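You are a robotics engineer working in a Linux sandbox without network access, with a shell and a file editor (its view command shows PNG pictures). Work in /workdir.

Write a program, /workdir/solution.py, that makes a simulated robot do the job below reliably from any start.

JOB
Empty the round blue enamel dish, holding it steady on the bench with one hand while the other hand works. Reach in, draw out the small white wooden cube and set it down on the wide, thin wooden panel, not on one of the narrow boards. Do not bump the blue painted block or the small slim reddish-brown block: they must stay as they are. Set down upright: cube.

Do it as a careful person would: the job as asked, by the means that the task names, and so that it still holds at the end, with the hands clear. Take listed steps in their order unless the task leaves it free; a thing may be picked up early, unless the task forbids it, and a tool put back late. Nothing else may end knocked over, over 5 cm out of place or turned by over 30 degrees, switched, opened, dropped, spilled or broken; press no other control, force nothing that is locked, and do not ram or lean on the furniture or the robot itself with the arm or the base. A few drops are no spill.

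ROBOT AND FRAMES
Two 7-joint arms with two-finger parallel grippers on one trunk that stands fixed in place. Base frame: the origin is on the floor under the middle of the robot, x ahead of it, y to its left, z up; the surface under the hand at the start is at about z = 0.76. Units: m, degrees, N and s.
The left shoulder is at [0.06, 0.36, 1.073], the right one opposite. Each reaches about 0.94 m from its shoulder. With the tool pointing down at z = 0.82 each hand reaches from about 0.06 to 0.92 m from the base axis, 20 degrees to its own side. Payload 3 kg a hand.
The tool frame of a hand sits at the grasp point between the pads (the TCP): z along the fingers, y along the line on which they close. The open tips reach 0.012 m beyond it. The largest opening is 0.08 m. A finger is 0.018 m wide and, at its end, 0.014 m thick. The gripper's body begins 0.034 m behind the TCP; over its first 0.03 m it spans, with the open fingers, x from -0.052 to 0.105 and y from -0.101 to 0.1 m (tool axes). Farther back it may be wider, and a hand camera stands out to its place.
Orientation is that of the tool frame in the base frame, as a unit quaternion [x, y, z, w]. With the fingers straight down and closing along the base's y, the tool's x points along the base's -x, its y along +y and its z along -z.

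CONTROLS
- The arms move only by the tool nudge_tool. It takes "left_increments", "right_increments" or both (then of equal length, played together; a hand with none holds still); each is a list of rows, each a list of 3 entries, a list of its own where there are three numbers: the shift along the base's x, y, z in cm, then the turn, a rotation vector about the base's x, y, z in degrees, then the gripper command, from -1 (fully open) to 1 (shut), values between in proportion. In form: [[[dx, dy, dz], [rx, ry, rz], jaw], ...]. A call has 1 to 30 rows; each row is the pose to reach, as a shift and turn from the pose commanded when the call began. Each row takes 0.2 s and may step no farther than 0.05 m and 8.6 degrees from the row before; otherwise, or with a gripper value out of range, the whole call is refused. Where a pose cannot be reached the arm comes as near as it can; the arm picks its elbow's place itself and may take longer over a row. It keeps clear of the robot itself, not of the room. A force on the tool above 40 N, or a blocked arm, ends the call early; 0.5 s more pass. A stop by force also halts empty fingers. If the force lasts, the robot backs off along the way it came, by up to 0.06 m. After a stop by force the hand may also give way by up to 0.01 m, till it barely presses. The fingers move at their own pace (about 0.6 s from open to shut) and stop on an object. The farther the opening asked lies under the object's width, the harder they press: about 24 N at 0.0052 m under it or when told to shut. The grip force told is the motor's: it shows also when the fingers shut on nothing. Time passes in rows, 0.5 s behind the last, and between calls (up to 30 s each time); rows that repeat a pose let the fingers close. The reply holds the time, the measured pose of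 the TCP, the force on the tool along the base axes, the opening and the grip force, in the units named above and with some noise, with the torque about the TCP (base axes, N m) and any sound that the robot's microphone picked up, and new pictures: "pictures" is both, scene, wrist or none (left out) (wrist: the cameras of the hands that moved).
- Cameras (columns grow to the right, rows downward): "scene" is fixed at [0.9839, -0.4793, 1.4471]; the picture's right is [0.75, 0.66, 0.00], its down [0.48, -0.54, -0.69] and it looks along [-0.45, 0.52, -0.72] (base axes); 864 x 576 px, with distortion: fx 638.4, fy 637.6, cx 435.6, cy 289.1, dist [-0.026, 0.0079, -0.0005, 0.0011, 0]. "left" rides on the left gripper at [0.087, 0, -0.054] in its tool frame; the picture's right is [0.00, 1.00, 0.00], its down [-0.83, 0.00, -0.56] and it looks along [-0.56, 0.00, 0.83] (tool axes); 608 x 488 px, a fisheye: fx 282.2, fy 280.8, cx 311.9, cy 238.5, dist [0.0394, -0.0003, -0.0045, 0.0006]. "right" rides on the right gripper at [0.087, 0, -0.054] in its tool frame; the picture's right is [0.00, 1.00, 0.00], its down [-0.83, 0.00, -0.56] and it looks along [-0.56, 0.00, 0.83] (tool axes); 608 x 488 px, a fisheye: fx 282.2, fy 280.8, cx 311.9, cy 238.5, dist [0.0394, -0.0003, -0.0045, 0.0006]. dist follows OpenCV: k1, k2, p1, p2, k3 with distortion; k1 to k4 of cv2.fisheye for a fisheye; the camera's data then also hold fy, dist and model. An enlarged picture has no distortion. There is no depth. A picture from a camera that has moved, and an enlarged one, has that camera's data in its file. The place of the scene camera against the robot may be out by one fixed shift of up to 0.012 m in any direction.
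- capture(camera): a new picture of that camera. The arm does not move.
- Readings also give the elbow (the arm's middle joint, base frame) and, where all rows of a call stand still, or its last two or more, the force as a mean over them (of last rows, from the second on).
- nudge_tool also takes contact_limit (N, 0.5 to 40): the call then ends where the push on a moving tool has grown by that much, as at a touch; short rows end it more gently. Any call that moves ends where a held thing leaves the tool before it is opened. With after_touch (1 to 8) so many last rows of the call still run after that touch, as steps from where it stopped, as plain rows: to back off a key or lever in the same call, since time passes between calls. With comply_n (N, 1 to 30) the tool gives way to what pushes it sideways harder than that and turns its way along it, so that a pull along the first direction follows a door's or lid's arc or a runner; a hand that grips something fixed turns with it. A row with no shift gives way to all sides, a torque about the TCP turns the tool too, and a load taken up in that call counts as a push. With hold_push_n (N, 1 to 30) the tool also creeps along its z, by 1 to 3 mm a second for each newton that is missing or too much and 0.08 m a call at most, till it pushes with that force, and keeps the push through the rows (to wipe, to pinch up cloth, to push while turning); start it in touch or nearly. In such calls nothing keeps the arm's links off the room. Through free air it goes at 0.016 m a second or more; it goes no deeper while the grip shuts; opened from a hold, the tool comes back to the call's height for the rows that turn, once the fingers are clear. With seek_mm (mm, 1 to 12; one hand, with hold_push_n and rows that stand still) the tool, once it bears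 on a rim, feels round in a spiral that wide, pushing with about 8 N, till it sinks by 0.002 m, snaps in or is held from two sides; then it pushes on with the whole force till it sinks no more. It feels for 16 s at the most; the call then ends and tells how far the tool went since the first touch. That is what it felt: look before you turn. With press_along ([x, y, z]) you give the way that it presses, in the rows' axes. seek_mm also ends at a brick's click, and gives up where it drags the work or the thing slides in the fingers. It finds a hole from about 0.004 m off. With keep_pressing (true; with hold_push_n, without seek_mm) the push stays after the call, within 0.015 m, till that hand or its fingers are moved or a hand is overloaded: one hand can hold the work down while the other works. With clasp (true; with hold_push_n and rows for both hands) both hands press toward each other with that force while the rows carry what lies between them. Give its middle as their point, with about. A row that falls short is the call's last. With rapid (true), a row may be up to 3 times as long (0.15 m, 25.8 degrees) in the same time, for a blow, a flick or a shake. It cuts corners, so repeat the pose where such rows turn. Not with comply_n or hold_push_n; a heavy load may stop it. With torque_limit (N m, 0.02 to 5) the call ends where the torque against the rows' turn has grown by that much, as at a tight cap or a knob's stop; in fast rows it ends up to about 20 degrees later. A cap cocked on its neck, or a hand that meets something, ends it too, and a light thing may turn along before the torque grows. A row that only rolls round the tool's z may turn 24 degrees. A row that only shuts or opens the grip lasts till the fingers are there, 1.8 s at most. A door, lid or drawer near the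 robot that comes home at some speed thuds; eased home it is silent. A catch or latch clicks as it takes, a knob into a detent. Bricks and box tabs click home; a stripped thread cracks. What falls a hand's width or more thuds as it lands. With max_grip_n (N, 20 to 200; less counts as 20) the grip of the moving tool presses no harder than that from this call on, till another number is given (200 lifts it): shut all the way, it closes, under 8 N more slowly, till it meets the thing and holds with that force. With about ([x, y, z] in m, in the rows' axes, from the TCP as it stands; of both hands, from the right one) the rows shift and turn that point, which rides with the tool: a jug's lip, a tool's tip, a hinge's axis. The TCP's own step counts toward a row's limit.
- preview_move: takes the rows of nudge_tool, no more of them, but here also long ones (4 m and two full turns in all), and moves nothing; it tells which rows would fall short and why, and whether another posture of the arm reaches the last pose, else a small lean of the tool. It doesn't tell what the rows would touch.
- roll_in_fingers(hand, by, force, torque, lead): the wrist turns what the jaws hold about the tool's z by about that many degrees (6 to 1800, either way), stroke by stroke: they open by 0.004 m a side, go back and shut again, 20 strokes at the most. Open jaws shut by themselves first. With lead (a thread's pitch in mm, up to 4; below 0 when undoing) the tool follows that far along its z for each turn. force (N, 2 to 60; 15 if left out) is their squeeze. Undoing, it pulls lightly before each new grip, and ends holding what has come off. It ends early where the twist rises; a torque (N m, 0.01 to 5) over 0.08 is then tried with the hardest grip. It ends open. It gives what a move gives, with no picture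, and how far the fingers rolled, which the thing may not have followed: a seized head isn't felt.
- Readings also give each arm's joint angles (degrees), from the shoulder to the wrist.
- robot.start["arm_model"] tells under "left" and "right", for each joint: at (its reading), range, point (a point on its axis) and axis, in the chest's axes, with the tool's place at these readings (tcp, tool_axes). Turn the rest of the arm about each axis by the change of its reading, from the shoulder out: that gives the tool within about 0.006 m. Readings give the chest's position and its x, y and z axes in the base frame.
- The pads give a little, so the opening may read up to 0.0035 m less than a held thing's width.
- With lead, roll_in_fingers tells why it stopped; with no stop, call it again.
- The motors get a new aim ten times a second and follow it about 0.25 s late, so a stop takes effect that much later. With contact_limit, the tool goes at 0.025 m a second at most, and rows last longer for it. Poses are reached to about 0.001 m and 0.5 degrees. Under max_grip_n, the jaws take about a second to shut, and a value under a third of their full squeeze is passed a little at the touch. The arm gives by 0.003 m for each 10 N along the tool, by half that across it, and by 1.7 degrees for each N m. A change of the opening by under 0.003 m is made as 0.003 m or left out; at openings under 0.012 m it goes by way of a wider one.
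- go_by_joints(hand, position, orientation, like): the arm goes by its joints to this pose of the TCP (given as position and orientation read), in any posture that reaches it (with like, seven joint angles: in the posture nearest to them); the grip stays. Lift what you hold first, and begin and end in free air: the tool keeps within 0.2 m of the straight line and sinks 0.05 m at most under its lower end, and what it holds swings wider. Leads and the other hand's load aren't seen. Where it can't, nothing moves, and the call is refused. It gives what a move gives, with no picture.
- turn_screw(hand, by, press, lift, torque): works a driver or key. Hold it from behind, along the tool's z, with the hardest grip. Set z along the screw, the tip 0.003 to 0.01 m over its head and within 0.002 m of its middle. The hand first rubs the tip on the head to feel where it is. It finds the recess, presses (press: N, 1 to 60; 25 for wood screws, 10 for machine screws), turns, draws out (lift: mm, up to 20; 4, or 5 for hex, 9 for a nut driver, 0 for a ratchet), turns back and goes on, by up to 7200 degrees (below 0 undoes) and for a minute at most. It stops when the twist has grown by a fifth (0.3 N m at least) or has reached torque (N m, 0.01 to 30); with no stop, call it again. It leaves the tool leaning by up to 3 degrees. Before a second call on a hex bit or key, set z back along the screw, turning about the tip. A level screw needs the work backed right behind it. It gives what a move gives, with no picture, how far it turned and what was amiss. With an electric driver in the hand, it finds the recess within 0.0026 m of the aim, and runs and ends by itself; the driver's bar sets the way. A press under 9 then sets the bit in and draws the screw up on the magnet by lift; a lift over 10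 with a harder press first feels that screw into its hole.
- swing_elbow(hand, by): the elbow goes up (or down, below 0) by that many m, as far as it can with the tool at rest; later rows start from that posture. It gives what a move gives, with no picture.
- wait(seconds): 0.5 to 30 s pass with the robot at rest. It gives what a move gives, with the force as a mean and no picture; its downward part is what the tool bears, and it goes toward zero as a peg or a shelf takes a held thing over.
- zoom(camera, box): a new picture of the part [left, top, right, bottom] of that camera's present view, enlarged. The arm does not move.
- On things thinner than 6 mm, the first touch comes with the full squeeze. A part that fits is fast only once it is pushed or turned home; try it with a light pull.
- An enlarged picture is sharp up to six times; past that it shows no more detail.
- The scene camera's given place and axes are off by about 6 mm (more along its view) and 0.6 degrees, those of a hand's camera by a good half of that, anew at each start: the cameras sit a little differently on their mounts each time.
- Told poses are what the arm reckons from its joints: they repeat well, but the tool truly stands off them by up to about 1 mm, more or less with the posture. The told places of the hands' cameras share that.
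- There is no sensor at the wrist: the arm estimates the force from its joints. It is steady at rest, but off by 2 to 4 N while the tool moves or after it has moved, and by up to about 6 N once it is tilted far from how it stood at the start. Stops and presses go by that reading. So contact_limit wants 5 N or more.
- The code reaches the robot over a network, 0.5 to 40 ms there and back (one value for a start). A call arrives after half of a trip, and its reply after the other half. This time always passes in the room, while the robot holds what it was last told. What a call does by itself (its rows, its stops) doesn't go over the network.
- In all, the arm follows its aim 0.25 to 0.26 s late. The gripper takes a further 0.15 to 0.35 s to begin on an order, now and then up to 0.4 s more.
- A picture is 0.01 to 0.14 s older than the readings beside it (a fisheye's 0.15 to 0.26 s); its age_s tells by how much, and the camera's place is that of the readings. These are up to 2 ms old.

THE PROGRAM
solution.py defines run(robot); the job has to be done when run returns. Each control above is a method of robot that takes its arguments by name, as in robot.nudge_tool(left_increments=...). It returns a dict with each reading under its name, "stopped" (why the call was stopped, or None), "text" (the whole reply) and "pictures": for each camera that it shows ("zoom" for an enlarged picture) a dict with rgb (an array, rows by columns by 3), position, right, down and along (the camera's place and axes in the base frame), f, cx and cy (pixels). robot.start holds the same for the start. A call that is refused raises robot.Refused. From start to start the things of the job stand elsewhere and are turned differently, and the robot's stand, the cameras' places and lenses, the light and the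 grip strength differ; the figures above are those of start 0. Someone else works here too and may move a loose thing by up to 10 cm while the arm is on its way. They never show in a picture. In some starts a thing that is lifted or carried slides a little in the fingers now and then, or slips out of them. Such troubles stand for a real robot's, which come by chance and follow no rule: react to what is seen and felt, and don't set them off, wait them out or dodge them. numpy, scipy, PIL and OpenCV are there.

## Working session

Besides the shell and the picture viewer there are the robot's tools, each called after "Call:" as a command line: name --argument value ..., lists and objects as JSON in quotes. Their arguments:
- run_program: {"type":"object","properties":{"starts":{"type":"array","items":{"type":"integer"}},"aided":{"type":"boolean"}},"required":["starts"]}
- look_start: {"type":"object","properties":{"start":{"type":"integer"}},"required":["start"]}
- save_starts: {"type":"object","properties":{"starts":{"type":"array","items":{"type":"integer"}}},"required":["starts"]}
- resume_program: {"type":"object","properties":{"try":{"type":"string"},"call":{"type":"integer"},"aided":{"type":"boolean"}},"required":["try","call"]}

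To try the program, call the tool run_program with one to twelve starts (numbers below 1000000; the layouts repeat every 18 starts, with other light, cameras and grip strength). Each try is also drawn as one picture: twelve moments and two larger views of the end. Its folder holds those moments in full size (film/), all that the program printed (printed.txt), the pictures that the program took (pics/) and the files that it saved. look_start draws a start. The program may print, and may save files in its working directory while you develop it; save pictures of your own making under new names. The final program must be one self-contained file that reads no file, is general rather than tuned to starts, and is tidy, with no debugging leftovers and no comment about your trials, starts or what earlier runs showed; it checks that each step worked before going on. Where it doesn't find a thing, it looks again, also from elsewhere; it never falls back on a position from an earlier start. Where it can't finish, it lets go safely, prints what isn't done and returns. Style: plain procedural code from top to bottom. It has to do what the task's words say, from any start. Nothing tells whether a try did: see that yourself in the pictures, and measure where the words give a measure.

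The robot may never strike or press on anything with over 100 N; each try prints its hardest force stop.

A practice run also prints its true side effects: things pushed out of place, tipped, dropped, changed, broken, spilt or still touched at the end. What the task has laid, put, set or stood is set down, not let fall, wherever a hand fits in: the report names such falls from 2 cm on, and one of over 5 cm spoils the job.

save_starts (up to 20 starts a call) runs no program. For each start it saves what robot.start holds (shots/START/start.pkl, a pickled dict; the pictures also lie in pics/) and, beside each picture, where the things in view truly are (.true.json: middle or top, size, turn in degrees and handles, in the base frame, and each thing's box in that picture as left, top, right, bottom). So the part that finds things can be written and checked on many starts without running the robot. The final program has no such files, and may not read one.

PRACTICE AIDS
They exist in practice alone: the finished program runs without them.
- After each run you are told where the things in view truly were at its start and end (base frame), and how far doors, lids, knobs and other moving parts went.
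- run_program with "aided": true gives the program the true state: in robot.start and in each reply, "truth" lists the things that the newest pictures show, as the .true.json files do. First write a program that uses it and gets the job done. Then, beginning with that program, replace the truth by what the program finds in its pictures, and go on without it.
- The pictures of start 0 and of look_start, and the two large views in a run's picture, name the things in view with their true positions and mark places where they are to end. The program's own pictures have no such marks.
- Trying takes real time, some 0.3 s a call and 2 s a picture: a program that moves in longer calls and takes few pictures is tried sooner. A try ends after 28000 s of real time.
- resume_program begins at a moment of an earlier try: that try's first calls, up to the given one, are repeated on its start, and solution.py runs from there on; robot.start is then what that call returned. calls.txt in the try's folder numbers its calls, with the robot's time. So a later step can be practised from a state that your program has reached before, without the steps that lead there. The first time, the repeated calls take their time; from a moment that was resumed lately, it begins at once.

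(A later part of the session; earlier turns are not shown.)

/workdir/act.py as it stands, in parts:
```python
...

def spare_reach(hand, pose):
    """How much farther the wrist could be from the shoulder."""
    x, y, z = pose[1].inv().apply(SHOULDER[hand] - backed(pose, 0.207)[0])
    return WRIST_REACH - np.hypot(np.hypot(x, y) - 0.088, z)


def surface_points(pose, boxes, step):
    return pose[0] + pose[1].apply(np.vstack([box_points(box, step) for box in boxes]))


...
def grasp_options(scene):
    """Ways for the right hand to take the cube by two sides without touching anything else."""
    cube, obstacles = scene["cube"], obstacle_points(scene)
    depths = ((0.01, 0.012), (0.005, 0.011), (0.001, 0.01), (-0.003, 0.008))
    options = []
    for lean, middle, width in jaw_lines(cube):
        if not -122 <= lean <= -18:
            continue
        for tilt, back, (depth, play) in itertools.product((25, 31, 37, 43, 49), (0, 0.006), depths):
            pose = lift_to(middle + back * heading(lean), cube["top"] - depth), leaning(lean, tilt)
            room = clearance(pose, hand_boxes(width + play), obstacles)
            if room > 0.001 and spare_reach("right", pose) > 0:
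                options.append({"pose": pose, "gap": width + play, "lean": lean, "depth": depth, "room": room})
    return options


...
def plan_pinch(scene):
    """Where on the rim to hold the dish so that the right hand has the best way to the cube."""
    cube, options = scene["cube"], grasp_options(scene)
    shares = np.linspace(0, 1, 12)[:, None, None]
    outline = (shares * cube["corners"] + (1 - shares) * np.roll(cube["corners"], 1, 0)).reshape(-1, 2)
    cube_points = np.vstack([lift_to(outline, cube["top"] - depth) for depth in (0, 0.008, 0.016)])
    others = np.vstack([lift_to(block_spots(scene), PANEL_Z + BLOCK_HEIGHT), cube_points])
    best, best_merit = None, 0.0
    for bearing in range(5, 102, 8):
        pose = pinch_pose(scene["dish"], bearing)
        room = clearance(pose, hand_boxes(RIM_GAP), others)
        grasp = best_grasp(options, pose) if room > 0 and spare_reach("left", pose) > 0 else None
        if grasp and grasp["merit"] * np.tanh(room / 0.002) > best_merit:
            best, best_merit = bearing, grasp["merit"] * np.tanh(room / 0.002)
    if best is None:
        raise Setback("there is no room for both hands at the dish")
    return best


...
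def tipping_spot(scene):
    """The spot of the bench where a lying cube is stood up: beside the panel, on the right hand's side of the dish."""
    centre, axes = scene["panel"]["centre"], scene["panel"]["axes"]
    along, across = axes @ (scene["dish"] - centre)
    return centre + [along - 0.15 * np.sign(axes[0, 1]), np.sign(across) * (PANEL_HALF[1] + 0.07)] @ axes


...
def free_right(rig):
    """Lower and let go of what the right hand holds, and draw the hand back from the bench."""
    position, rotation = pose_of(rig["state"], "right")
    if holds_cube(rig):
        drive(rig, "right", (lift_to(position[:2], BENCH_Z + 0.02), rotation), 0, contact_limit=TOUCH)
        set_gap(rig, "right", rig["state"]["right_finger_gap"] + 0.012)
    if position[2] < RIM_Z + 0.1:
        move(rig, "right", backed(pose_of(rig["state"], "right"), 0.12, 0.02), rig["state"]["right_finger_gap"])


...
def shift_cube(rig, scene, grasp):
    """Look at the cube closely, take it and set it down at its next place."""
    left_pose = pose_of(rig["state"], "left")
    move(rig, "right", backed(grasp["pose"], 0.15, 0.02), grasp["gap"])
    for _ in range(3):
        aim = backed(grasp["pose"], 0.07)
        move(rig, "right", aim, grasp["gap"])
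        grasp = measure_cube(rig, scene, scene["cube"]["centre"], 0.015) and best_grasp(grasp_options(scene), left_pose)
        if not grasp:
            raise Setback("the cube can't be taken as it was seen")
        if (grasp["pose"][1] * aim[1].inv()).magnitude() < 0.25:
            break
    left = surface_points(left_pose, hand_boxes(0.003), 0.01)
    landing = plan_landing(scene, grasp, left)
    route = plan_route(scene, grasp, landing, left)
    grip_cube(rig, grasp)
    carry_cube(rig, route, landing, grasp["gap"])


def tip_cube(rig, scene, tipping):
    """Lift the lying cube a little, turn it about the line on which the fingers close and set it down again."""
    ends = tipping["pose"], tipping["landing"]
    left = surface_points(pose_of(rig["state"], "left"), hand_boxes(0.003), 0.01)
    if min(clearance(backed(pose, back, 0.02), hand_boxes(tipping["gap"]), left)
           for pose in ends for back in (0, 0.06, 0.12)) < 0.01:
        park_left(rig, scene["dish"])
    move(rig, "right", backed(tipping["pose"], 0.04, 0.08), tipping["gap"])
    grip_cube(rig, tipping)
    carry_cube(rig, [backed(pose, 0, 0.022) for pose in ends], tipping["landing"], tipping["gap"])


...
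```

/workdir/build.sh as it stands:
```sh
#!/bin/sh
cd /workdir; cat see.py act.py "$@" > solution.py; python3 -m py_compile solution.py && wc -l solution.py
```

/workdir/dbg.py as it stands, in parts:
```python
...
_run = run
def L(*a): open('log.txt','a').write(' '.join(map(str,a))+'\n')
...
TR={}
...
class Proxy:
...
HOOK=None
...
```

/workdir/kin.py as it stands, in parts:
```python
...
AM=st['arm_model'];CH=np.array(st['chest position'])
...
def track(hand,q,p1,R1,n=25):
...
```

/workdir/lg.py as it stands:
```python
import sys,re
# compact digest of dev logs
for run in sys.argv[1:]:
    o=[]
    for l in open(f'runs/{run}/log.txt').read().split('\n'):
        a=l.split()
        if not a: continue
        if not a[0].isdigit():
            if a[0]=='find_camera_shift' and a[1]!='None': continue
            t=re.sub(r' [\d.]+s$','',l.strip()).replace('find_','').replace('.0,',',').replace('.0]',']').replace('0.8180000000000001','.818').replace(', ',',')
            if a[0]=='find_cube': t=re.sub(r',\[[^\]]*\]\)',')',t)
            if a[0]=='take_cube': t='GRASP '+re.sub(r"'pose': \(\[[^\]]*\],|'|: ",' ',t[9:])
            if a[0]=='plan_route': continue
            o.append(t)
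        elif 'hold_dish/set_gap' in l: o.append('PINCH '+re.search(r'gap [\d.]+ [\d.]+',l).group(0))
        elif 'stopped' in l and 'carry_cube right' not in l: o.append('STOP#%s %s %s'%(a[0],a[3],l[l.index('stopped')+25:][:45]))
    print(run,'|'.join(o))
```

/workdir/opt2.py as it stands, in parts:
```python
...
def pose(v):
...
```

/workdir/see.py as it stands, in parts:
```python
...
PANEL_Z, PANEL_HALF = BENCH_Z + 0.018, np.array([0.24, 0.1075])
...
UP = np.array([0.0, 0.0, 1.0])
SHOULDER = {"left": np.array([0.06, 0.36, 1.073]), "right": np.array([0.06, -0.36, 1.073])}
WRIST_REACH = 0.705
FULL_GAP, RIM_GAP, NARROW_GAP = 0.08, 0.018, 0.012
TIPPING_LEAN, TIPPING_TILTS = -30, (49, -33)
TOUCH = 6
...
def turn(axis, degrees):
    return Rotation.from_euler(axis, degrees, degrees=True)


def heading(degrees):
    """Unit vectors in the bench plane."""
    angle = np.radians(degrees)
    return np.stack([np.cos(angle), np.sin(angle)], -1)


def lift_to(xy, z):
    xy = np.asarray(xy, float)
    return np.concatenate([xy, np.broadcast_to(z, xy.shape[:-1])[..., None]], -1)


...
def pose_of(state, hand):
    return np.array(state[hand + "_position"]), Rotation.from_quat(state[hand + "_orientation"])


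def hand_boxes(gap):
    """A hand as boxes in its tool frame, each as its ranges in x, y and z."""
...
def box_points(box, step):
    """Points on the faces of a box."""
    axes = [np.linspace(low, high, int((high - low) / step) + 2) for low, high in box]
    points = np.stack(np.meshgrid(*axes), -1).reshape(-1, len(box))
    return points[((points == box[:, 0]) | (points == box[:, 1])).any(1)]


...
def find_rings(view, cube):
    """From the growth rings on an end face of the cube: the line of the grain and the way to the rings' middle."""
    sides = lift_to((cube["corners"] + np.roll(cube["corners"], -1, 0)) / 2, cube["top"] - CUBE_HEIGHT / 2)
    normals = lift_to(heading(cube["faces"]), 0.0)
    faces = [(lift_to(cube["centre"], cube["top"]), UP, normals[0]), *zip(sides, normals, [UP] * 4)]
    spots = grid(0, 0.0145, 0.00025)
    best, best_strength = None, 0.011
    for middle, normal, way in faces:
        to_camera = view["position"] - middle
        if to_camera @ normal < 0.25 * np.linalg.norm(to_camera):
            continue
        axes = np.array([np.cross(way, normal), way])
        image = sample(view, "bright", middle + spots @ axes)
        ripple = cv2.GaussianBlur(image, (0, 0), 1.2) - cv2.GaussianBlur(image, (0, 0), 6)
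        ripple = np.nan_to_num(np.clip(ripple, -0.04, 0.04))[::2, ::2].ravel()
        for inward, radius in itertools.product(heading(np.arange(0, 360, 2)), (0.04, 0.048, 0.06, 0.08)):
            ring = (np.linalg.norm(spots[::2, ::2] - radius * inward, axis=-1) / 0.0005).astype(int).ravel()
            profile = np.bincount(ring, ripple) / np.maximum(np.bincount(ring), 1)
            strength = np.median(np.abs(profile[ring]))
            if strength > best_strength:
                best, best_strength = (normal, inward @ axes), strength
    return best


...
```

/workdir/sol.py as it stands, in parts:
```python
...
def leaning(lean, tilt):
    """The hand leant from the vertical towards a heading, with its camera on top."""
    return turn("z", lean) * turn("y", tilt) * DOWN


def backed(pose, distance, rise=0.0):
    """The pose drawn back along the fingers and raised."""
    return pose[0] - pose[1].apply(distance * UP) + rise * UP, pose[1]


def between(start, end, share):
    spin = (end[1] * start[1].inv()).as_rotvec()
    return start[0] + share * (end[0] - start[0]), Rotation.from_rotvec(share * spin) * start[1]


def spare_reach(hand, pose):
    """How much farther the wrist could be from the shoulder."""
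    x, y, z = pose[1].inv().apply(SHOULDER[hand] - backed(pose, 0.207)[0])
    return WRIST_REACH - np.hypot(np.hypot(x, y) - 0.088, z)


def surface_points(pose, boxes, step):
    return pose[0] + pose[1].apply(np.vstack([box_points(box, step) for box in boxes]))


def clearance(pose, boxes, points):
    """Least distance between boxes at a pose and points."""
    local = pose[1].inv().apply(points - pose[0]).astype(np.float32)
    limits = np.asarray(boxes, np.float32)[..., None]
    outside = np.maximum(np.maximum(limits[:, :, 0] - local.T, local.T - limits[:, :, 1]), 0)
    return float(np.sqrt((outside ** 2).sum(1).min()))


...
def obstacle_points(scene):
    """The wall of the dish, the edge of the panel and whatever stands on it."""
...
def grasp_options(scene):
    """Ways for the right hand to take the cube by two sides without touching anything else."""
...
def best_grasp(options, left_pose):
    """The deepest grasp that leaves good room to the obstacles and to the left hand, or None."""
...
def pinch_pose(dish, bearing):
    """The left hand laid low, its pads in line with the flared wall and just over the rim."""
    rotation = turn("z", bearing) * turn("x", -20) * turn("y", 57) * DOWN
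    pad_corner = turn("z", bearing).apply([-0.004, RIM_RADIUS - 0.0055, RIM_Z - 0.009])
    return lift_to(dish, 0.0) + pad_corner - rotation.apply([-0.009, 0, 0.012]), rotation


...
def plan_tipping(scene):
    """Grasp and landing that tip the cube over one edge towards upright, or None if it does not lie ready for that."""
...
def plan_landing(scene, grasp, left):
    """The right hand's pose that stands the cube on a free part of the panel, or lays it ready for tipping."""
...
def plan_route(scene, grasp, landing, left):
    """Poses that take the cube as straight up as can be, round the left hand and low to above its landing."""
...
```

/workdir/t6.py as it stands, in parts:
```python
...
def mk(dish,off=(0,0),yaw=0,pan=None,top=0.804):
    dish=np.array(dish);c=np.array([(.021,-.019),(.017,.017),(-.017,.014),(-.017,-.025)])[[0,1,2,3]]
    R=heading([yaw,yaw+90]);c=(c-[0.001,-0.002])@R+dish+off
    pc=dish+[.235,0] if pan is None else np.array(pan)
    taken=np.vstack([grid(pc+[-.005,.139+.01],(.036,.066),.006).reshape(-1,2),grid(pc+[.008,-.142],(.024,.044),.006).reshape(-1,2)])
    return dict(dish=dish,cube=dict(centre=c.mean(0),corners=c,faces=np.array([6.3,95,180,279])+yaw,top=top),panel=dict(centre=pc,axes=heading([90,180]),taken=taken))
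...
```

```bash
cd /workdir && sed -i 's/best, best_strength = None, 0.011/best, best_strength = None, 0.016/' see.py && ./build.sh && cp solution.py sol.py && cat > t15.py <<'E'
import sol,time
from sol import *
from t6 import mk
from kin import track,AM
def tape(d):
    p=box_points(np.array([(-.036,.036),(-.0175,.0175),(0,.07)]),0.008)
    return turn('z',80).apply(p)+[d[0]+.17,d[1]-.305,.76]
def check(sc,poses,lp,gap=0.055,q=None):
    left=surface_points(lp,hand_boxes(.003),.01);T=tape(sc['dish']);B=hand_boxes(gap);O=obstacle_points(sc)
    ps=[between(a,b,s) for a,b in zip(poses,poses[1:]) for s in np.linspace(0,1,10)]
    q=AM['right']['at'];worst=0
    for p in poses:
        q,e,ea,_=track('right',q,p[0],p[1],n=10);worst=max(worst,e+ea/1000)
    return 'left %.0f tape %.0f obst %.0f ik %.0f'%(*[1e3*min(clearance(p,B,P) for p in ps) for P in (left,T,O)],worst*1e3)
def ln(R): z=-R.apply(UP);return 'tilt %.0f to %.0f'%(np.degrees(np.arccos(z[2])),np.degrees(np.arctan2(z[1],z[0])))
def step(d,off,yaw,up,b=37):
    top=.804 if np.hypot(*off)<.05 else .818 if off[0]>.13 else .8
    sc=mk(d,off,yaw,top=top);sc['cube_up']=np.array(up,float);lp=pinch_pose(sc['dish'],b);left=surface_points(lp,hand_boxes(.003),.01)
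    mid=lift_to(sc['cube']['centre'],top-.02);v=(mid+[-.03,-.19,.1],leaning(-90,43));ov=(lift_to(sc['dish'],0.)+[.07,-.18,1.03],leaning(-90,43))
    t=time.time();tp=plan_tipping(sc)
    if tp:
        a,e=tp['pose'],tp['landing']
        need=min(clearance(backed(p,k,0.02),hand_boxes(tp['gap']),left) for p in (a,e) for k in (0,.06,.12))
        return 'TIP '+ln(a[1])+' need %.0f '%(need*1e3)+check(sc,[v,backed(a,.04,.08),backed(a,.04),a,backed(a,0,.022),backed(e,0,.022),e,backed(e,.12,.02),ov],lp)
    g=best_grasp(grasp_options(sc),lp)
    if not g: return 'no grasp'
    try: la=plan_landing(sc,g,left);ro=plan_route(sc,g,la,left)
    except Setback as e: return ln(g['pose'][1])+' '+str(e)
    t=time.time()-t
    return '%s -> %s lift %s tw %.0f via %s '%(ln(g['pose'][1]),ln(la[1]),np.round((ro[0][0]-g['pose'][0])*1e3).astype(int),np.degrees((ro[0][1]*g['pose'][1].inv()).magnitude()),np.round((ro[1][0][:2]-sc['dish'])*1e3).astype(int))+check(sc,[v,backed(g['pose'],.15,.02),g['pose'],*ro,la,backed(la,.12,.02),ov],lp,.045)+' %.1fs'%t
if __name__=='__main__':
  W=(.0575,-.15)
  for d in ((.436,.02),(.6,.06),(.6,-.03)):
    print('== dish',d)
    for b in (37,53): print('normal',b,step(d,(0,0),0,UP,b))
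    print('dish u+y',step(d,(0,-.01),0,(0,1,0)));print('dish u+x',step(d,(0,-.01),0,(1,0,0)))
    for yaw in (-45,-33,-20):
        for sg in (1,-1): print('W',yaw,sg,step(d,W,yaw,(*sg*heading(yaw+3),0)))
    print('W cross',step(d,W,-33,(*heading(60),0)))
    for yaw in (-33,0,20): print('W up',yaw,step(d,W,yaw,UP))
    print('panel lying',step(d,(.19,-.015),0,(0,1,0)))
E
OMP_NUM_THREADS=1 python3 t15.py
```

```text
810 solution.py
== dish (0.436, 0.02)
normal 37 tilt 43 to -87 -> tilt 43 to -90 lift [ 0  0 44] tw 15 via [ 52 -87] left 9 tape 89 obst 5 ik 0 0.8s
normal 53 tilt 49 to -87 -> tilt 49 to -90 lift [ 0  0 44] tw 15 via [ 52 -87] left 11 tape 80 obst 3 ik 0 0.8s
dish u+y tilt 43 to -87 -> tilt 43 to -30 lift [ 0  0 44] tw 15 via [  19 -126] left 11 tape 36 obst 5 ik 0 0.7s
dish u+x tilt 43 to -87 -> tilt 43 to -120 lift [ 0  0 44] tw 15 via [  19 -126] left 11 tape 46 obst 5 ik 0 0.7s
W -45 1 TIP tilt 49 to -38 need 22 left 13 tape 18 obst 8 ik 0
W -45 -1 TIP tilt 33 to 142 need 13 left 7 tape 21 obst 11 ik 5
W -33 1 TIP tilt 49 to -26 need 27 left 24 tape 17 obst 8 ik 0
W -33 -1 TIP tilt 33 to 154 need 23 left 20 tape 21 obst 9 ik 0
W -20 1 TIP tilt 49 to -13 need 38 left 38 tape 5 obst 9 ik 0
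W -20 -1 TIP tilt 33 to 167 need 38 left 38 tape 15 obst 8 ik 1
W cross tilt 43 to -120 -> tilt 43 to -30 lift [ 0  0 30] tw 0 via [  56 -155] left 98 tape 33 obst 15 ik 0 1.0s
W up -33 tilt 43 to -120 -> tilt 43 to -105 lift [ 0  0 30] tw 0 via [  71 -157] left 35 tape 31 obst 20 ik 0 1.1s
W up 0 tilt 37 to -87 -> tilt 37 to -90 lift [ 0  0 30] tw 0 via [  91 -123] left 45 tape 26 obst 18 ik 0 1.1s
W up 20 tilt 37 to -67 -> tilt 37 to -90 lift [ 0  0 30] tw 15 via [  91 -117] left 41 tape 50 obst 21 ik 0 1.1s
panel lying tilt 37 to -87 -> tilt 37 to -30 lift [ 0  0 30] tw 0 via [158 -55] left 51 tape 46 obst 15 ik 0 0.7s
== dish (0.6, 0.06)
normal 37 tilt 43 to -87 -> tilt 43 to -105 lift [ 0  0 44] tw 15 via [ 52 -91] left 9 tape 87 obst 5 ik 0 0.8s
normal 53 tilt 49 to -87 -> tilt 49 to -105 lift [ 0  0 44] tw 15 via [ 52 -87] left 11 tape 80 obst 3 ik 0 0.8s
dish u+y tilt 43 to -87 -> tilt 43 to -30 lift [ 0  0 44] tw 15 via [  19 -126] left 11 tape 36 obst 5 ik 335 0.7s
dish u+x tilt 43 to -87 -> tilt 43 to -120 lift [ 0  0 44] tw 15 via [  19 -126] left 11 tape 46 obst 5 ik 0 0.7s
W -45 1 TIP tilt 49 to -38 need 22 left 13 tape 18 obst 8 ik 0
W -45 -1 TIP tilt 33 to 142 need 13 left 7 tape 21 obst 11 ik 343
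W -33 1 tilt 43 to -120 -> tilt 43 to -120 lift [ 0  0 30] tw 0 via [  54 -156] left 115 tape 46 obst 27 ik 0 1.0s
W -33 -1 TIP tilt 33 to 154 need 23 left 20 tape 21 obst 9 ik 816
W -20 1 tilt 37 to -107 -> tilt 37 to -120 lift [ 0  0 30] tw 0 via [  55 -156] left 104 tape 32 obst 29 ik 0 1.0s
W -20 -1 tilt 37 to -107 -> tilt 37 to -120 lift [ 0  0 30] tw 0 via [  55 -156] left 104 tape 32 obst 29 ik 0 1.0s
W cross tilt 43 to -120 -> tilt 43 to -30 lift [ 0  0 30] tw 0 via [  56 -155] left 98 tape 33 obst 15 ik 56 1.0s
W up -33 tilt 43 to -120 -> tilt 43 to -105 lift [ 0  0 30] tw 0 via [  68 -157] left 29 tape 35 obst 19 ik 0 1.1s
W up 0 tilt 37 to -87 -> tilt 37 to -105 lift [ 0  0 30] tw 0 via [  90 -127] left 38 tape 26 obst 18 ik 0 1.1s
W up 20 tilt 37 to -67 -> tilt 37 to -105 lift [ 0  0 30] tw 0 via [  91 -121] left 35 tape 50 obst 21 ik 0 1.1s
panel lying tilt 49 to -87 -> tilt 49 to -30 lift [ 0  0 30] tw 15 via [158 -55] left 43 tape 20 obst 8 ik 52 0.7s
== dish (0.6, -0.03)
normal 37 tilt 43 to -87 -> tilt 43 to -90 lift [ 0  0 44] tw 15 via [ 52 -87] left 9 tape 89 obst 5 ik 0 0.8s
normal 53 tilt 49 to -87 -> tilt 49 to -90 lift [ 0  0 44] tw 15 via [ 52 -87] left 11 tape 80 obst 3 ik 0 0.8s
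dish u+y tilt 43 to -87 -> tilt 43 to -30 lift [ 0  0 44] tw 15 via [  19 -126] left 11 tape 36 obst 5 ik 2 0.7s
dish u+x tilt 43 to -87 -> tilt 43 to -120 lift [ 0  0 44] tw 15 via [  19 -126] left 11 tape 46 obst 5 ik 0 0.8s
W -45 1 TIP tilt 49 to -38 need 22 left 13 tape 18 obst 8 ik 0
W -45 -1 TIP tilt 33 to 142 need 13 left 7 tape 21 obst 11 ik 0
W -33 1 TIP tilt 49 to -26 need 27 left 24 tape 17 obst 8 ik 0
W -33 -1 TIP tilt 33 to 154 need 23 left 20 tape 21 obst 9 ik 36
W -20 1 tilt 37 to -107 -> tilt 37 to -120 lift [ 0  0 30] tw 0 via [  55 -156] left 104 tape 32 obst 29 ik 0 1.1s
W -20 -1 TIP tilt 33 to 167 need 38 left 38 tape 15 obst 8 ik 94
W cross tilt 43 to -120 -> tilt 43 to -30 lift [ 0  0 30] tw 0 via [  56 -155] left 98 tape 33 obst 15 ik 9 1.1s
W up -33 tilt 43 to -120 -> tilt 43 to -105 lift [ 0  0 30] tw 0 via [  71 -157] left 35 tape 31 obst 20 ik 0 1.1s
W up 0 tilt 37 to -87 -> tilt 37 to -90 lift [ 0  0 30] tw 0 via [  91 -123] left 45 tape 26 obst 18 ik 0 1.1s
W up 20 tilt 37 to -67 -> tilt 37 to -90 lift [ 0  0 30] tw 15 via [  91 -117] left 41 tape 50 obst 21 ik 0 1.1s
panel lying tilt 37 to -87 -> tilt 37 to -30 lift [ 0  0 30] tw 0 via [158 -55] left 51 tape 46 obst 15 ik 0 0.7s
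```

```bash
cd /workdir && cat > t16.py <<'E'
from sol import *
d=np.array([.6,.06,0])
for W in ((.057,-.15),(.057,-.18),(.03,-.15),(.03,-.18),(.01,-.18)):
    print(W)
    for lean in (-30,-38,-46,-54):
        p=(d+[*W,.79],leaning(lean,49))
        print('   lean',lean,[round(1e3*spare_reach('right',backed(p,b,r))) for b,r in ((0,0),(0,.022),(0,.05),(.04,0),(.04,.08),(.02,.08),(.12,.02))])
E
python3 t16.py
```

```text
(0.057, -0.15)
   lean -30 [13, 16, 19, -5, -1, 10, -48]
   lean -38 [32, 35, 38, 16, 21, 31, -21]
   lean -46 [52, 55, 59, 39, 45, 54, 9]
   lean -54 [73, 76, 80, 64, 71, 77, 40]
(0.057, -0.18)
   lean -30 [20, 23, 25, 0, 4, 16, -44]
   lean -38 [38, 41, 44, 21, 26, 36, -18]
   lean -46 [57, 61, 64, 43, 49, 58, 11]
   lean -54 [78, 81, 85, 67, 74, 81, 41]
(0.03, -0.15)
   lean -30 [39, 43, 45, 21, 26, 37, -21]
   lean -38 [58, 61, 65, 43, 48, 58, 6]
   lean -46 [78, 82, 85, 66, 72, 80, 36]
   lean -54 [99, 103, 107, 90, 97, 104, 67]
(0.03, -0.18)
   lean -30 [46, 49, 52, 26, 31, 42, -17]
   lean -38 [64, 67, 70, 47, 53, 63, 9]
   lean -46 [83, 87, 91, 70, 76, 85, 38]
   lean -54 [104, 108, 112, 94, 101, 108, 68]
(0.01, -0.18)
   lean -30 [65, 68, 71, 46, 51, 62, 3]
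   lean -38 [83, 87, 90, 67, 72, 83, 29]
   lean -46 [103, 106, 110, 90, 96, 105, 58]
   lean -54 [123, 127, 131, 114, 121, 128, 88]
```

```bash
cd /workdir && python3 - <<'E'
def sub(s,a,b):
    assert s.count(a)==1,(s.count(a),a)
    return s.replace(a,b)
s=open('see.py').read()
s=sub(s,'TIPPING_LEAN, TIPPING_TILTS = -30,','TIPPING_LEAN, TIPPING_TILTS = -43,')
open('see.py','w').write(s)
s=open('act.py').read()
s=sub(s,'''    """How much farther the wrist could be from the shoulder."""
    x, y, z = pose[1].inv().apply(SHOULDER[hand] - backed(pose, 0.207)[0])
    return WRIST_REACH - np.hypot(np.hypot(x, y) - 0.088, z)
''','''    """How much farther the wrist could be from the shoulder, at the pose and on the way in to it."""
    wrists = np.array([backed(pose, 0.207)[0], backed(pose, 0.207 + WAY_IN[hand], 0.02)[0]])
    x, y, z = pose[1].inv().apply(SHOULDER[hand] - wrists).T
    return WRIST_REACH - np.hypot(np.hypot(x, y) - 0.088, z).max()
''')
s=sub(s,"along - 0.15 * np.sign(axes[0, 1]), np.sign(across) * (PANEL_HALF[1] + 0.07)","along - 0.17 * np.sign(axes[0, 1]), np.sign(across) * (PANEL_HALF[1] + 0.085)")
s=sub(s,'''        if not -122 <= lean <= -18:
            continue
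        for tilt, back, (depth, play) in itertools.product((25, 31, 37, 43, 49), (0, 0.006), depths):
''','''        tilts = [tilt for tilt in (25, 31, 37, 43, 49) if -105 - 0.7 * tilt <= lean <= -18]
        for tilt, back, (depth, play) in itertools.product(tilts, (0, 0.006), depths):
''')
s=sub(s,'backed(pose_of(rig["state"], "right"), 0.12, 0.02)','backed(pose_of(rig["state"], "right"), WAY_IN["right"], 0.02)')
s=sub(s,'backed(grasp["pose"], 0.15, 0.02)','backed(grasp["pose"], WAY_IN["right"], 0.02)')
open('act.py','w').write(s)
s=open('see.py').read()
s=sub(s,'WRIST_REACH = 0.705\n','WRIST_REACH = 0.705\nWAY_IN = {"left": 0.0, "right": 0.12}\n')
open('see.py','w').write(s)
s=open('t15.py').read()
s=s.replace("W=(.0575,-.15)","W=(.0425,-.17)").replace("(-45,-33,-20)","(-56,-49,-43,-30)").replace("W,-33,(*heading(60),0)","W,-46,(*heading(47),0)").replace("(-33,0,20)","(-46,-30,0,20)").replace(".15,.02",".12,.02").replace(",(.6,-.03))",")")
open('t15.py','w').write(s)
E
./build.sh && cp solution.py sol.py && OMP_NUM_THREADS=1 python3 t15.py
```

```text
811 solution.py
== dish (0.436, 0.02)
normal 37 tilt 43 to -87 -> tilt 43 to -90 lift [ 0  0 44] tw 15 via [ 52 -87] left 9 tape 89 obst 5 ik 0 0.8s
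normal 53 tilt 49 to -87 -> tilt 49 to -90 lift [ 0  0 44] tw 15 via [ 52 -87] left 11 tape 80 obst 3 ik 0 0.8s
dish u+y tilt 43 to -87 -> tilt 43 to -43 lift [ 0  0 44] tw 15 via [  15 -131] left 11 tape 34 obst 5 ik 0 0.7s
dish u+x tilt 43 to -87 -> tilt 43 to -133 lift [ 0  0 44] tw 15 via [  15 -131] left 11 tape 57 obst 5 ik 0 0.7s
W -56 1 TIP tilt 49 to -49 need 41 left 30 tape 15 obst 15 ik 0
W -56 -1 TIP tilt 33 to 131 need 30 left 20 tape 20 obst 11 ik 10
W -49 1 TIP tilt 49 to -42 need 38 left 31 tape 12 obst 16 ik 0
W -49 -1 TIP tilt 33 to 138 need 31 left 25 tape 21 obst 21 ik 7
W -43 1 TIP tilt 49 to -36 need 42 left 36 tape 12 obst 13 ik 0
W -43 -1 TIP tilt 33 to 144 need 36 left 32 tape 21 obst 21 ik 5
W -30 1 TIP tilt 49 to -23 need 51 left 49 tape 18 obst 9 ik 0
W -30 -1 TIP tilt 33 to 157 need 49 left 49 tape 20 obst 18 ik 20
W cross tilt 49 to -133 -> tilt 49 to -43 lift [ 0  0 30] tw 0 via [  40 -175] left 133 tape 17 obst 17 ik 0 1.0s
W up -46 tilt 49 to -133 -> tilt 49 to -105 lift [ 0  0 30] tw 0 via [  52 -166] left 39 tape 38 obst 15 ik 0 1.2s
W up -30 tilt 43 to -117 -> tilt 43 to -105 lift [ 0  0 30] tw 0 via [  80 -138] left 35 tape 38 obst 20 ik 0 1.3s
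W up 0 tilt 37 to -87 -> tilt 37 to -90 lift [ 0  0 30] tw 0 via [  79 -132] left 41 tape 24 obst 21 ik 0 1.1s
W up 20 tilt 37 to -67 -> tilt 37 to -90 lift [ 0  0 30] tw 15 via [  81 -138] left 45 tape 36 obst 18 ik 0 1.3s
panel lying tilt 37 to -87 -> tilt 37 to -43 lift [ 0  0 30] tw 0 via [154 -60] left 51 tape 41 obst 15 ik 0 0.7s
== dish (0.6, 0.06)
normal 37 tilt 43 to -87 -> tilt 43 to -105 lift [ 0  0 44] tw 15 via [ 52 -91] left 9 tape 87 obst 5 ik 0 0.8s
normal 53 tilt 49 to -87 -> tilt 49 to -105 lift [ 0  0 44] tw 15 via [ 52 -87] left 11 tape 80 obst 3 ik 0 0.9s
dish u+y tilt 43 to -87 -> tilt 43 to -43 lift [ 0  0 44] tw 15 via [  15 -131] left 11 tape 34 obst 5 ik 0 0.8s
dish u+x tilt 43 to -87 -> tilt 43 to -133 lift [ 0  0 44] tw 15 via [  15 -131] left 11 tape 57 obst 5 ik 0 0.8s
W -56 1 TIP tilt 49 to -49 need 41 left 30 tape 15 obst 15 ik 0
W -56 -1 TIP tilt 33 to 131 need 30 left 20 tape 20 obst 11 ik 0
W -49 1 TIP tilt 49 to -42 need 38 left 31 tape 12 obst 16 ik 0
W -49 -1 TIP tilt 33 to 138 need 31 left 25 tape 21 obst 21 ik 0
W -43 1 tilt 49 to -130 -> tilt 49 to -133 lift [ 0  0 30] tw 0 via [  38 -175] left 136 tape 59 obst 51 ik 0 1.1s
W -43 -1 tilt 49 to -130 -> tilt 49 to -133 lift [ 0  0 30] tw 0 via [  38 -175] left 136 tape 59 obst 51 ik 0 1.1s
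W -30 1 tilt 43 to -117 -> tilt 43 to -133 lift [ 0  0 30] tw 15 via [  39 -176] left 131 tape 48 obst 34 ik 0 1.1s
W -30 -1 tilt 43 to -117 -> tilt 43 to -133 lift [ 0  0 30] tw 15 via [  39 -176] left 131 tape 48 obst 34 ik 0 1.1s
W cross tilt 49 to -133 -> tilt 49 to -43 lift [ 0  0 30] tw 0 via [  40 -175] left 133 tape 17 obst 17 ik 0 1.1s
W up -46 tilt 49 to -133 -> tilt 49 to -105 lift [ 0  0 30] tw 0 via [  52 -166] left 39 tape 38 obst 15 ik 0 1.2s
W up -30 tilt 43 to -117 -> tilt 43 to -105 lift [ 0  0 30] tw 0 via [  58 -173] left 29 tape 29 obst 19 ik 0 1.2s
W up 0 tilt 37 to -87 -> tilt 37 to -105 lift [ 0  0 30] tw 0 via [  79 -136] left 35 tape 24 obst 21 ik 0 1.2s
W up 20 tilt 37 to -67 -> tilt 37 to -105 lift [ 0  0 30] tw 0 via [  81 -141] left 38 tape 36 obst 18 ik 0 1.2s
panel lying tilt 49 to -87 -> tilt 49 to -43 lift [ 0  0 30] tw 15 via [154 -60] left 43 tape 17 obst 8 ik 0 0.7s
```

```bash
cd /workdir && python3 - <<'E'
def sub(s,a,b,n=1):
    assert s.count(a)==n,(s.count(a),a)
    return s.replace(a,b)
s=open('see.py').read()
s=sub(s,'TIPPING_TILTS = -43,','TIPPING_TILTS = -46,')
s=sub(s,'WAY_IN = {"left": 0.0, "right": 0.12}\n','WAY_IN = 0.12\n')
open('see.py','w').write(s)
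s=open('act.py').read()
s=sub(s,s[s.index('def spare_reach'):s.index('def surface_points')],'''def spare_reach(hand, pose, way_in=WAY_IN):
    """How much farther the wrist could be from the shoulder, at the pose and on the way in to it."""
    wrists = np.array([backed(pose, 0.207)[0], backed(pose, 0.207 + way_in)[0]])
    x, y, z = pose[1].inv().apply(SHOULDER[hand] - wrists).T
    return WRIST_REACH - np.hypot(np.hypot(x, y) - 0.088, z).max()


''')
s=sub(s,'WAY_IN["right"]','WAY_IN',2)
s=sub(s,'spare_reach("left", pose)','spare_reach("left", pose, 0)')
s=sub(s,'for back in (0, 0.06, 0.12))','for back in (0, WAY_IN / 2, WAY_IN))')
open('act.py','w').write(s)
s=open('lg.py').read()
s=s.replace("            if a[0]=='plan_route': continue\n","            if a[0] in('plan_route','find_panel','find_dish','spot_cube','plan_landing') and a[1]!='None': continue\n            if a[0]=='find_cube' and a[1]!='None': t='cube'+t[t.index('['):t.index(']')+1]\n")
open('lg.py','w').write(s)
E
cat > x3.py <<'E'


# scramble: make the program tip the cube wrongly first, then let the true readings take over
FAKE = {}
WAYS = {436: [0, 1, 0], 600: [0, 1, 0], 498: [1, 0, 0], 588: [0, 0, -1], 453: [-1, 0, 0], 595: [0, -1, 0]}
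_sense2 = sense_cube_up
def sense_cube_up(rig, scene):
    o = _sense2(rig, scene)
    if 'v' not in FAKE:
        FAKE['v'] = np.array(WAYS.get(round(rig["robot"].start_x * 1000), [0, 0, 1]), float)
    if FAKE['v'] is not None:
        ways = np.vstack([UP, -UP, lift_to(heading(scene["cube"]["faces"]), 0.0)])
        FAKE['v'] = ways[(ways @ FAKE['v']).argmax()]
        if FAKE['v'][2] > 0.5: FAKE['v'] = None
        else: scene["cube_up"] = FAKE['v']; L('    FAKE')
    return o
_carry = carry_cube
def carry_cube(rig, route, landing, gap):
    r0 = pose_of(rig["state"], "right")[1]
    _carry(rig, route, landing, gap)
    if FAKE['v'] is not None: FAKE['v'] = (landing[1] * r0.inv()).apply(FAKE['v'])
def run(robot):
    p = Proxy(robot); p.hook = HOOK; p.start_x = TR['enamel dish']['centre'][0]
    _run(p)
E
./build.sh dbg.py x3.py
```

```text
894 solution.py
```

Call:
run_program --starts '[14,26,11,2]' --aided true

```text
start 14: the program ran to its end; ended at 82 s after 64 calls; force stops 0; side effects: none; picture: runs/016_start14/film.png
truly, at the start (base frame, m): enamel dish middle [0.436, 0.02, 0.778], turned -90.0 degrees; cube offcut middle [0.437, 0.019, 0.784], turned -90.0 degrees; spare panel top top [0.671, 0.02, 0.778], turned -90.0 degrees; painted offcut middle [0.666, 0.159, 0.793], turned -90.0 degrees; slim offcut middle [0.673, -0.122, 0.788], turned -90.0 degrees; sanding block middle [0.616, 0.35, 0.775], turned -5.0 degrees; yellow tape lock middle [0.613, -0.245, 0.799], slid to 0.0 (shut 0.0, open 0.01); front nail middle [0.766, 0.365, 0.818], slid to 0.0 (shut 0.0, open 0.029); yellow tape measure middle [0.606, -0.285, 0.795], turned 80.0 degrees; yellow tape hook middle [0.608, -0.273, 0.769], slid to -0.0 (shut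 0.0, open 0.554); middle nail middle [0.826, 0.365, 0.818], slid to 0.0 (shut 0.0, open 0.029); nailed block middle [0.826, 0.365, 0.782], turned 0.0 degrees; spare panel middle [0.671, 0.02, 0.769], turned -89.0 degrees; back nail middle [0.886, 0.365, 0.818], slid to 0.0 (shut 0.0, open 0.029); red pencil middle [0.746, -0.33, 0.764], turned -10.0 degrees; hammer middle [0.746, 0.5, 0.776], turned 3.0 degrees
truly, at the end (base frame, m): enamel dish middle [0.434, 0.021, 0.778], turned -92.0 degrees; cube offcut middle [0.407, -0.174, 0.78], turned -51.0 degrees; spare panel top top [0.671, 0.02, 0.778], turned -90.0 degrees; painted offcut middle [0.666, 0.159, 0.793], turned -90.0 degrees; slim offcut middle [0.673, -0.122, 0.788], turned -90.0 degrees; yellow tape measure middle [0.606, -0.285, 0.795], turned 80.0 degrees; yellow tape lock middle [0.613, -0.245, 0.799], slid to 0.0 (shut 0.0, open 0.01); yellow tape hook middle [0.608, -0.273, 0.769], slid to -0.0 (shut 0.0, open 0.554); sanding block middle [0.616, 0.35, 0.775], turned -5.0 degrees; front nail middle [0.766, 0.365, 0.818], slid to 0.0 (shut 0.0, open 0.029); spare panel middle [0.671, 0.02, 0.769], turned -89.0 degrees; small try square middle [0.793, -0.47, 0.765], turned 0.0 degrees; red pencil middle [0.746, -0.33, 0.764], turned -10.0 degrees; middle nail middle [0.826, 0.365, 0.818], slid to 0.0 (shut 0.0, open 0.029); sundries drawer middle [0.543, 0.04, 0.632], slid to 0.0 (shut 0.0, open 0.32); nailed block middle [0.826, 0.365, 0.782], turned 0.0 degrees
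truly, parts that move: yellow tape lock slides from 0 (shut) to 10 (open) mm: 0 at the start, 0 to 0 on the way, 0 at the end; front nail slides from 0 (shut) to 29 (open) mm: 0 at the start, 0 to 0 on the way, 0 at the end; yellow tape hook slides from 0 (shut) to 554 (open) mm: -0 at the start, -0 to -0 on the way, -0 at the end; middle nail slides from 0 (shut) to 29 (open) mm: 0 at the start, 0 to 0 on the way, 0 at the end; back nail slides from 0 (shut) to 29 (open) mm: 0 at the start, 0 to 0 on the way, 0 at the end; sundries drawer slides from 0 (shut) to 320 (open) mm: 0 at the start, 0 to 0 on the way, 0 at the end
Trying again: the right hand missed the cube
Trying again: the right hand fell short of its pose (out of reach)
Not done: the cube has not been stood upright on the panel; the right hand fell short of its pose (out of reach)
Not done: a hand is not clear; the right hand fell short of its pose (out of reach)

start 26: the program ran to its end; ended at 188 s after 158 calls; force stops 0; side effects: none; picture: runs/016_start26/film.png
truly, at the start (base frame, m): enamel dish middle [0.6, 0.06, 0.778], turned -90.0 degrees; cube offcut middle [0.601, 0.059, 0.784], turned -90.0 degrees; spare panel top top [0.835, 0.06, 0.778], turned -90.0 degrees; painted offcut middle [0.83, 0.199, 0.793], turned -90.0 degrees; slim offcut middle [0.837, -0.082, 0.788], turned -90.0 degrees; yellow tape lock middle [0.777, -0.205, 0.799], slid to 0.0 (shut 0.0, open 0.01); yellow tape measure middle [0.77, -0.245, 0.795], turned 80.0 degrees; sanding block middle [0.78, 0.39, 0.775], turned -5.0 degrees; yellow tape hook middle [0.772, -0.233, 0.769], slid to -0.0 (shut 0.0, open 0.554); spare panel middle [0.835, 0.06, 0.769], turned -89.0 degrees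; front nail middle [0.93, 0.405, 0.818], slid to 0.0 (shut 0.0, open 0.029)
truly, at the end (base frame, m): enamel dish middle [0.598, 0.06, 0.778], turned -92.0 degrees; cube offcut middle [0.807, 0.046, 0.798], turned -23.0 degrees; spare panel top top [0.835, 0.06, 0.778], turned -90.0 degrees; painted offcut middle [0.83, 0.199, 0.793], turned -90.0 degrees; slim offcut middle [0.837, -0.082, 0.788], turned -90.0 degrees; yellow tape lock middle [0.777, -0.205, 0.799], slid to 0.0 (shut 0.0, open 0.01); yellow tape measure middle [0.77, -0.245, 0.795], turned 80.0 degrees; yellow tape hook middle [0.772, -0.233, 0.769], slid to -0.0 (shut 0.0, open 0.554); sanding block middle [0.78, 0.39, 0.775], turned -5.0 degrees; front nail middle [0.93, 0.405, 0.818], slid to 0.0 (shut 0.0, open 0.029); spare panel middle [0.835, 0.06, 0.769], turned -89.0 degrees; red pencil middle [0.91, -0.29, 0.764], turned -10.0 degrees; small try square middle [0.893, -0.47, 0.765], turned 0.0 degrees; middle nail middle [0.99, 0.405, 0.818], slid to 0.0 (shut 0.0, open 0.029); nailed block middle [0.99, 0.405, 0.782], turned 0.0 degrees
truly, parts that move: yellow tape lock slides from 0 (shut) to 10 (open) mm: 0 at the start, 0 to 0 on the way, 0 at the end; yellow tape hook slides from 0 (shut) to 554 (open) mm: -0 at the start, -0 to -0 on the way, -0 at the end; front nail slides from 0 (shut) to 29 (open) mm: 0 at the start, 0 to 0 on the way, 0 at the end; tool drawer slides from 0 (shut) to 320 (open) mm: 0 at the start, 0 to 0 on the way, 0 at the end; middle nail slides from 0 (shut) to 29 (open) mm: 0 at the start, 0 to 0 on the way, 0 at the end; sundries drawer slides from 0 (shut) to 320 (open) mm: 0 at the start, 0 to 0 on the way, 0 at the end
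Trying again: the right hand missed the cube
The dish is empty and the cube stands upright on the panel.

start 11: the program ran to its end; ended at 147 s after 114 calls; force stops 0; side effects: none; picture: runs/016_start11/film.png
truly, at the start (base frame, m): enamel dish middle [0.498, 0.07, 0.778], turned -90.0 degrees; cube offcut middle [0.499, 0.069, 0.784], turned -90.0 degrees; spare panel top top [0.733, 0.07, 0.778], turned -90.0 degrees; painted offcut middle [0.728, 0.209, 0.793], turned -90.0 degrees; slim offcut middle [0.735, -0.072, 0.788], turned -90.0 degrees; yellow tape lock middle [0.675, -0.195, 0.799], slid to 0.0 (shut 0.0, open 0.01); yellow tape measure middle [0.668, -0.235, 0.795], turned 80.0 degrees; yellow tape hook middle [0.67, -0.223, 0.769], slid to -0.0 (shut 0.0, open 0.554); sanding block middle [0.678, 0.4, 0.775], turned -5.0 degrees; red pencil middle [0.808, -0.28, 0.764], turned -10.0 degrees; spare panel middle [0.733, 0.07, 0.769], turned -89.0 degrees; front nail middle [0.828, 0.415, 0.818], slid to 0.0 (shut 0.0, open 0.029)
truly, at the end (base frame, m): enamel dish middle [0.497, 0.071, 0.778], turned -92.0 degrees; cube offcut middle [0.688, 0.053, 0.798], turned 172.0 degrees; spare panel top top [0.733, 0.07, 0.778], turned -90.0 degrees; painted offcut middle [0.728, 0.209, 0.793], turned -90.0 degrees; slim offcut middle [0.735, -0.072, 0.788], turned -90.0 degrees; yellow tape lock middle [0.675, -0.195, 0.799], slid to 0.0 (shut 0.0, open 0.01); yellow tape measure middle [0.668, -0.235, 0.795], turned 80.0 degrees; yellow tape hook middle [0.67, -0.223, 0.769], slid to -0.0 (shut 0.0, open 0.554); sanding block middle [0.678, 0.4, 0.775], turned -5.0 degrees; front nail middle [0.828, 0.415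, 0.818], slid to 0.0 (shut 0.0, open 0.029); spare panel middle [0.733, 0.07, 0.769], turned -89.0 degrees; red pencil middle [0.808, -0.28, 0.764], turned -10.0 degrees; middle nail middle [0.888, 0.415, 0.818], slid to 0.0 (shut 0.0, open 0.029); nailed block middle [0.888, 0.415, 0.782], turned 0.0 degrees; sundries drawer middle [0.643, 0.09, 0.632], slid to 0.0 (shut 0.0, open 0.32)
truly, parts that move: yellow tape lock slides from 0 (shut) to 10 (open) mm: 0 at the start, 0 to 0 on the way, 0 at the end; yellow tape hook slides from 0 (shut) to 554 (open) mm: -0 at the start, -0 to -0 on the way, -0 at the end; front nail slides from 0 (shut) to 29 (open) mm: 0 at the start, 0 to 0 on the way, 0 at the end; middle nail slides from 0 (shut) to 29 (open) mm: 0 at the start, 0 to 0 on the way, 0 at the end; sundries drawer slides from 0 (shut) to 320 (open) mm: 0 at the start, 0 to 0 on the way, 0 at the end
Trying again: the cube can't be taken as it was seen
The dish is empty and the cube stands upright on the panel.

start 2: the program ran to its end; ended at 210 s after 160 calls; force stops 0; side effects: none; picture: runs/016_start2/film.png
truly, at the start (base frame, m): enamel dish middle [0.588, -0.03, 0.778], turned -90.0 degrees; cube offcut middle [0.589, -0.031, 0.784], turned -90.0 degrees; spare panel top top [0.823, -0.03, 0.778], turned -90.0 degrees; painted offcut middle [0.818, 0.109, 0.793], turned -90.0 degrees; slim offcut middle [0.825, -0.172, 0.788], turned -90.0 degrees; sanding block middle [0.768, 0.3, 0.775], turned -5.0 degrees; yellow tape lock middle [0.765, -0.295, 0.799], slid to 0.0 (shut 0.0, open 0.01); yellow tape measure middle [0.758, -0.335, 0.795], turned 80.0 degrees; yellow tape hook middle [0.76, -0.323,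 0.769], slid to -0.0 (shut 0.0, open 0.554)
truly, at the end (base frame, m): enamel dish middle [0.586, -0.029, 0.778], turned -92.0 degrees; cube offcut middle [0.78, -0.057, 0.798], turned 172.0 degrees; spare panel top top [0.823, -0.03, 0.778], turned -90.0 degrees; painted offcut middle [0.818, 0.109, 0.793], turned -90.0 degrees; slim offcut middle [0.825, -0.172, 0.788], turned -90.0 degrees; yellow tape lock middle [0.765, -0.295, 0.799], slid to 0.0 (shut 0.0, open 0.01); yellow tape measure middle [0.758, -0.335, 0.795], turned 80.0 degrees; yellow tape hook middle [0.76, -0.323, 0.769], slid to -0.0 (shut 0.0, open 0.554); sanding block middle [0.768, 0.3, 0.775], turned -5.0 degrees; front nail middle [0.918, 0.315, 0.818], slid to 0.0 (shut 0.0, open 0.029); small try square middle [0.843, -0.52, 0.765], turned 0.0 degrees; spare panel middle [0.823, -0.03, 0.769], turned -89.0 degrees; red pencil middle [0.898, -0.38, 0.764], turned -10.0 degrees; middle nail middle [0.978, 0.315, 0.818], slid to 0.0 (shut 0.0, open 0.029); tool drawer middle [0.593, 0.45, 0.632], slid to 0.0 (shut 0.0, open 0.32); nailed block middle [0.978, 0.315, 0.782], turned 0.0 degrees
truly, parts that move: yellow tape lock slides from 0 (shut) to 10 (open) mm: 0 at the start, 0 to 0 on the way, 0 at the end; yellow tape hook slides from 0 (shut) to 554 (open) mm: -0 at the start, -0 to -0 on the way, -0 at the end; front nail slides from 0 (shut) to 29 (open) mm: 0 at the start, 0 to 0 on the way, 0 at the end; middle nail slides from 0 (shut) to 29 (open) mm: 0 at the start, 0 to 0 on the way, 0 at the end; sundries drawer slides from 0 (shut) to 320 (open) mm: 0 at the start, 0 to 0 on the way, 0 at the end; tool drawer slides from 0 (shut) to 320 (open) mm: 0 at the start, 0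 to 0 on the way, 0 at the end
The dish is empty and the cube stands upright on the panel.
```

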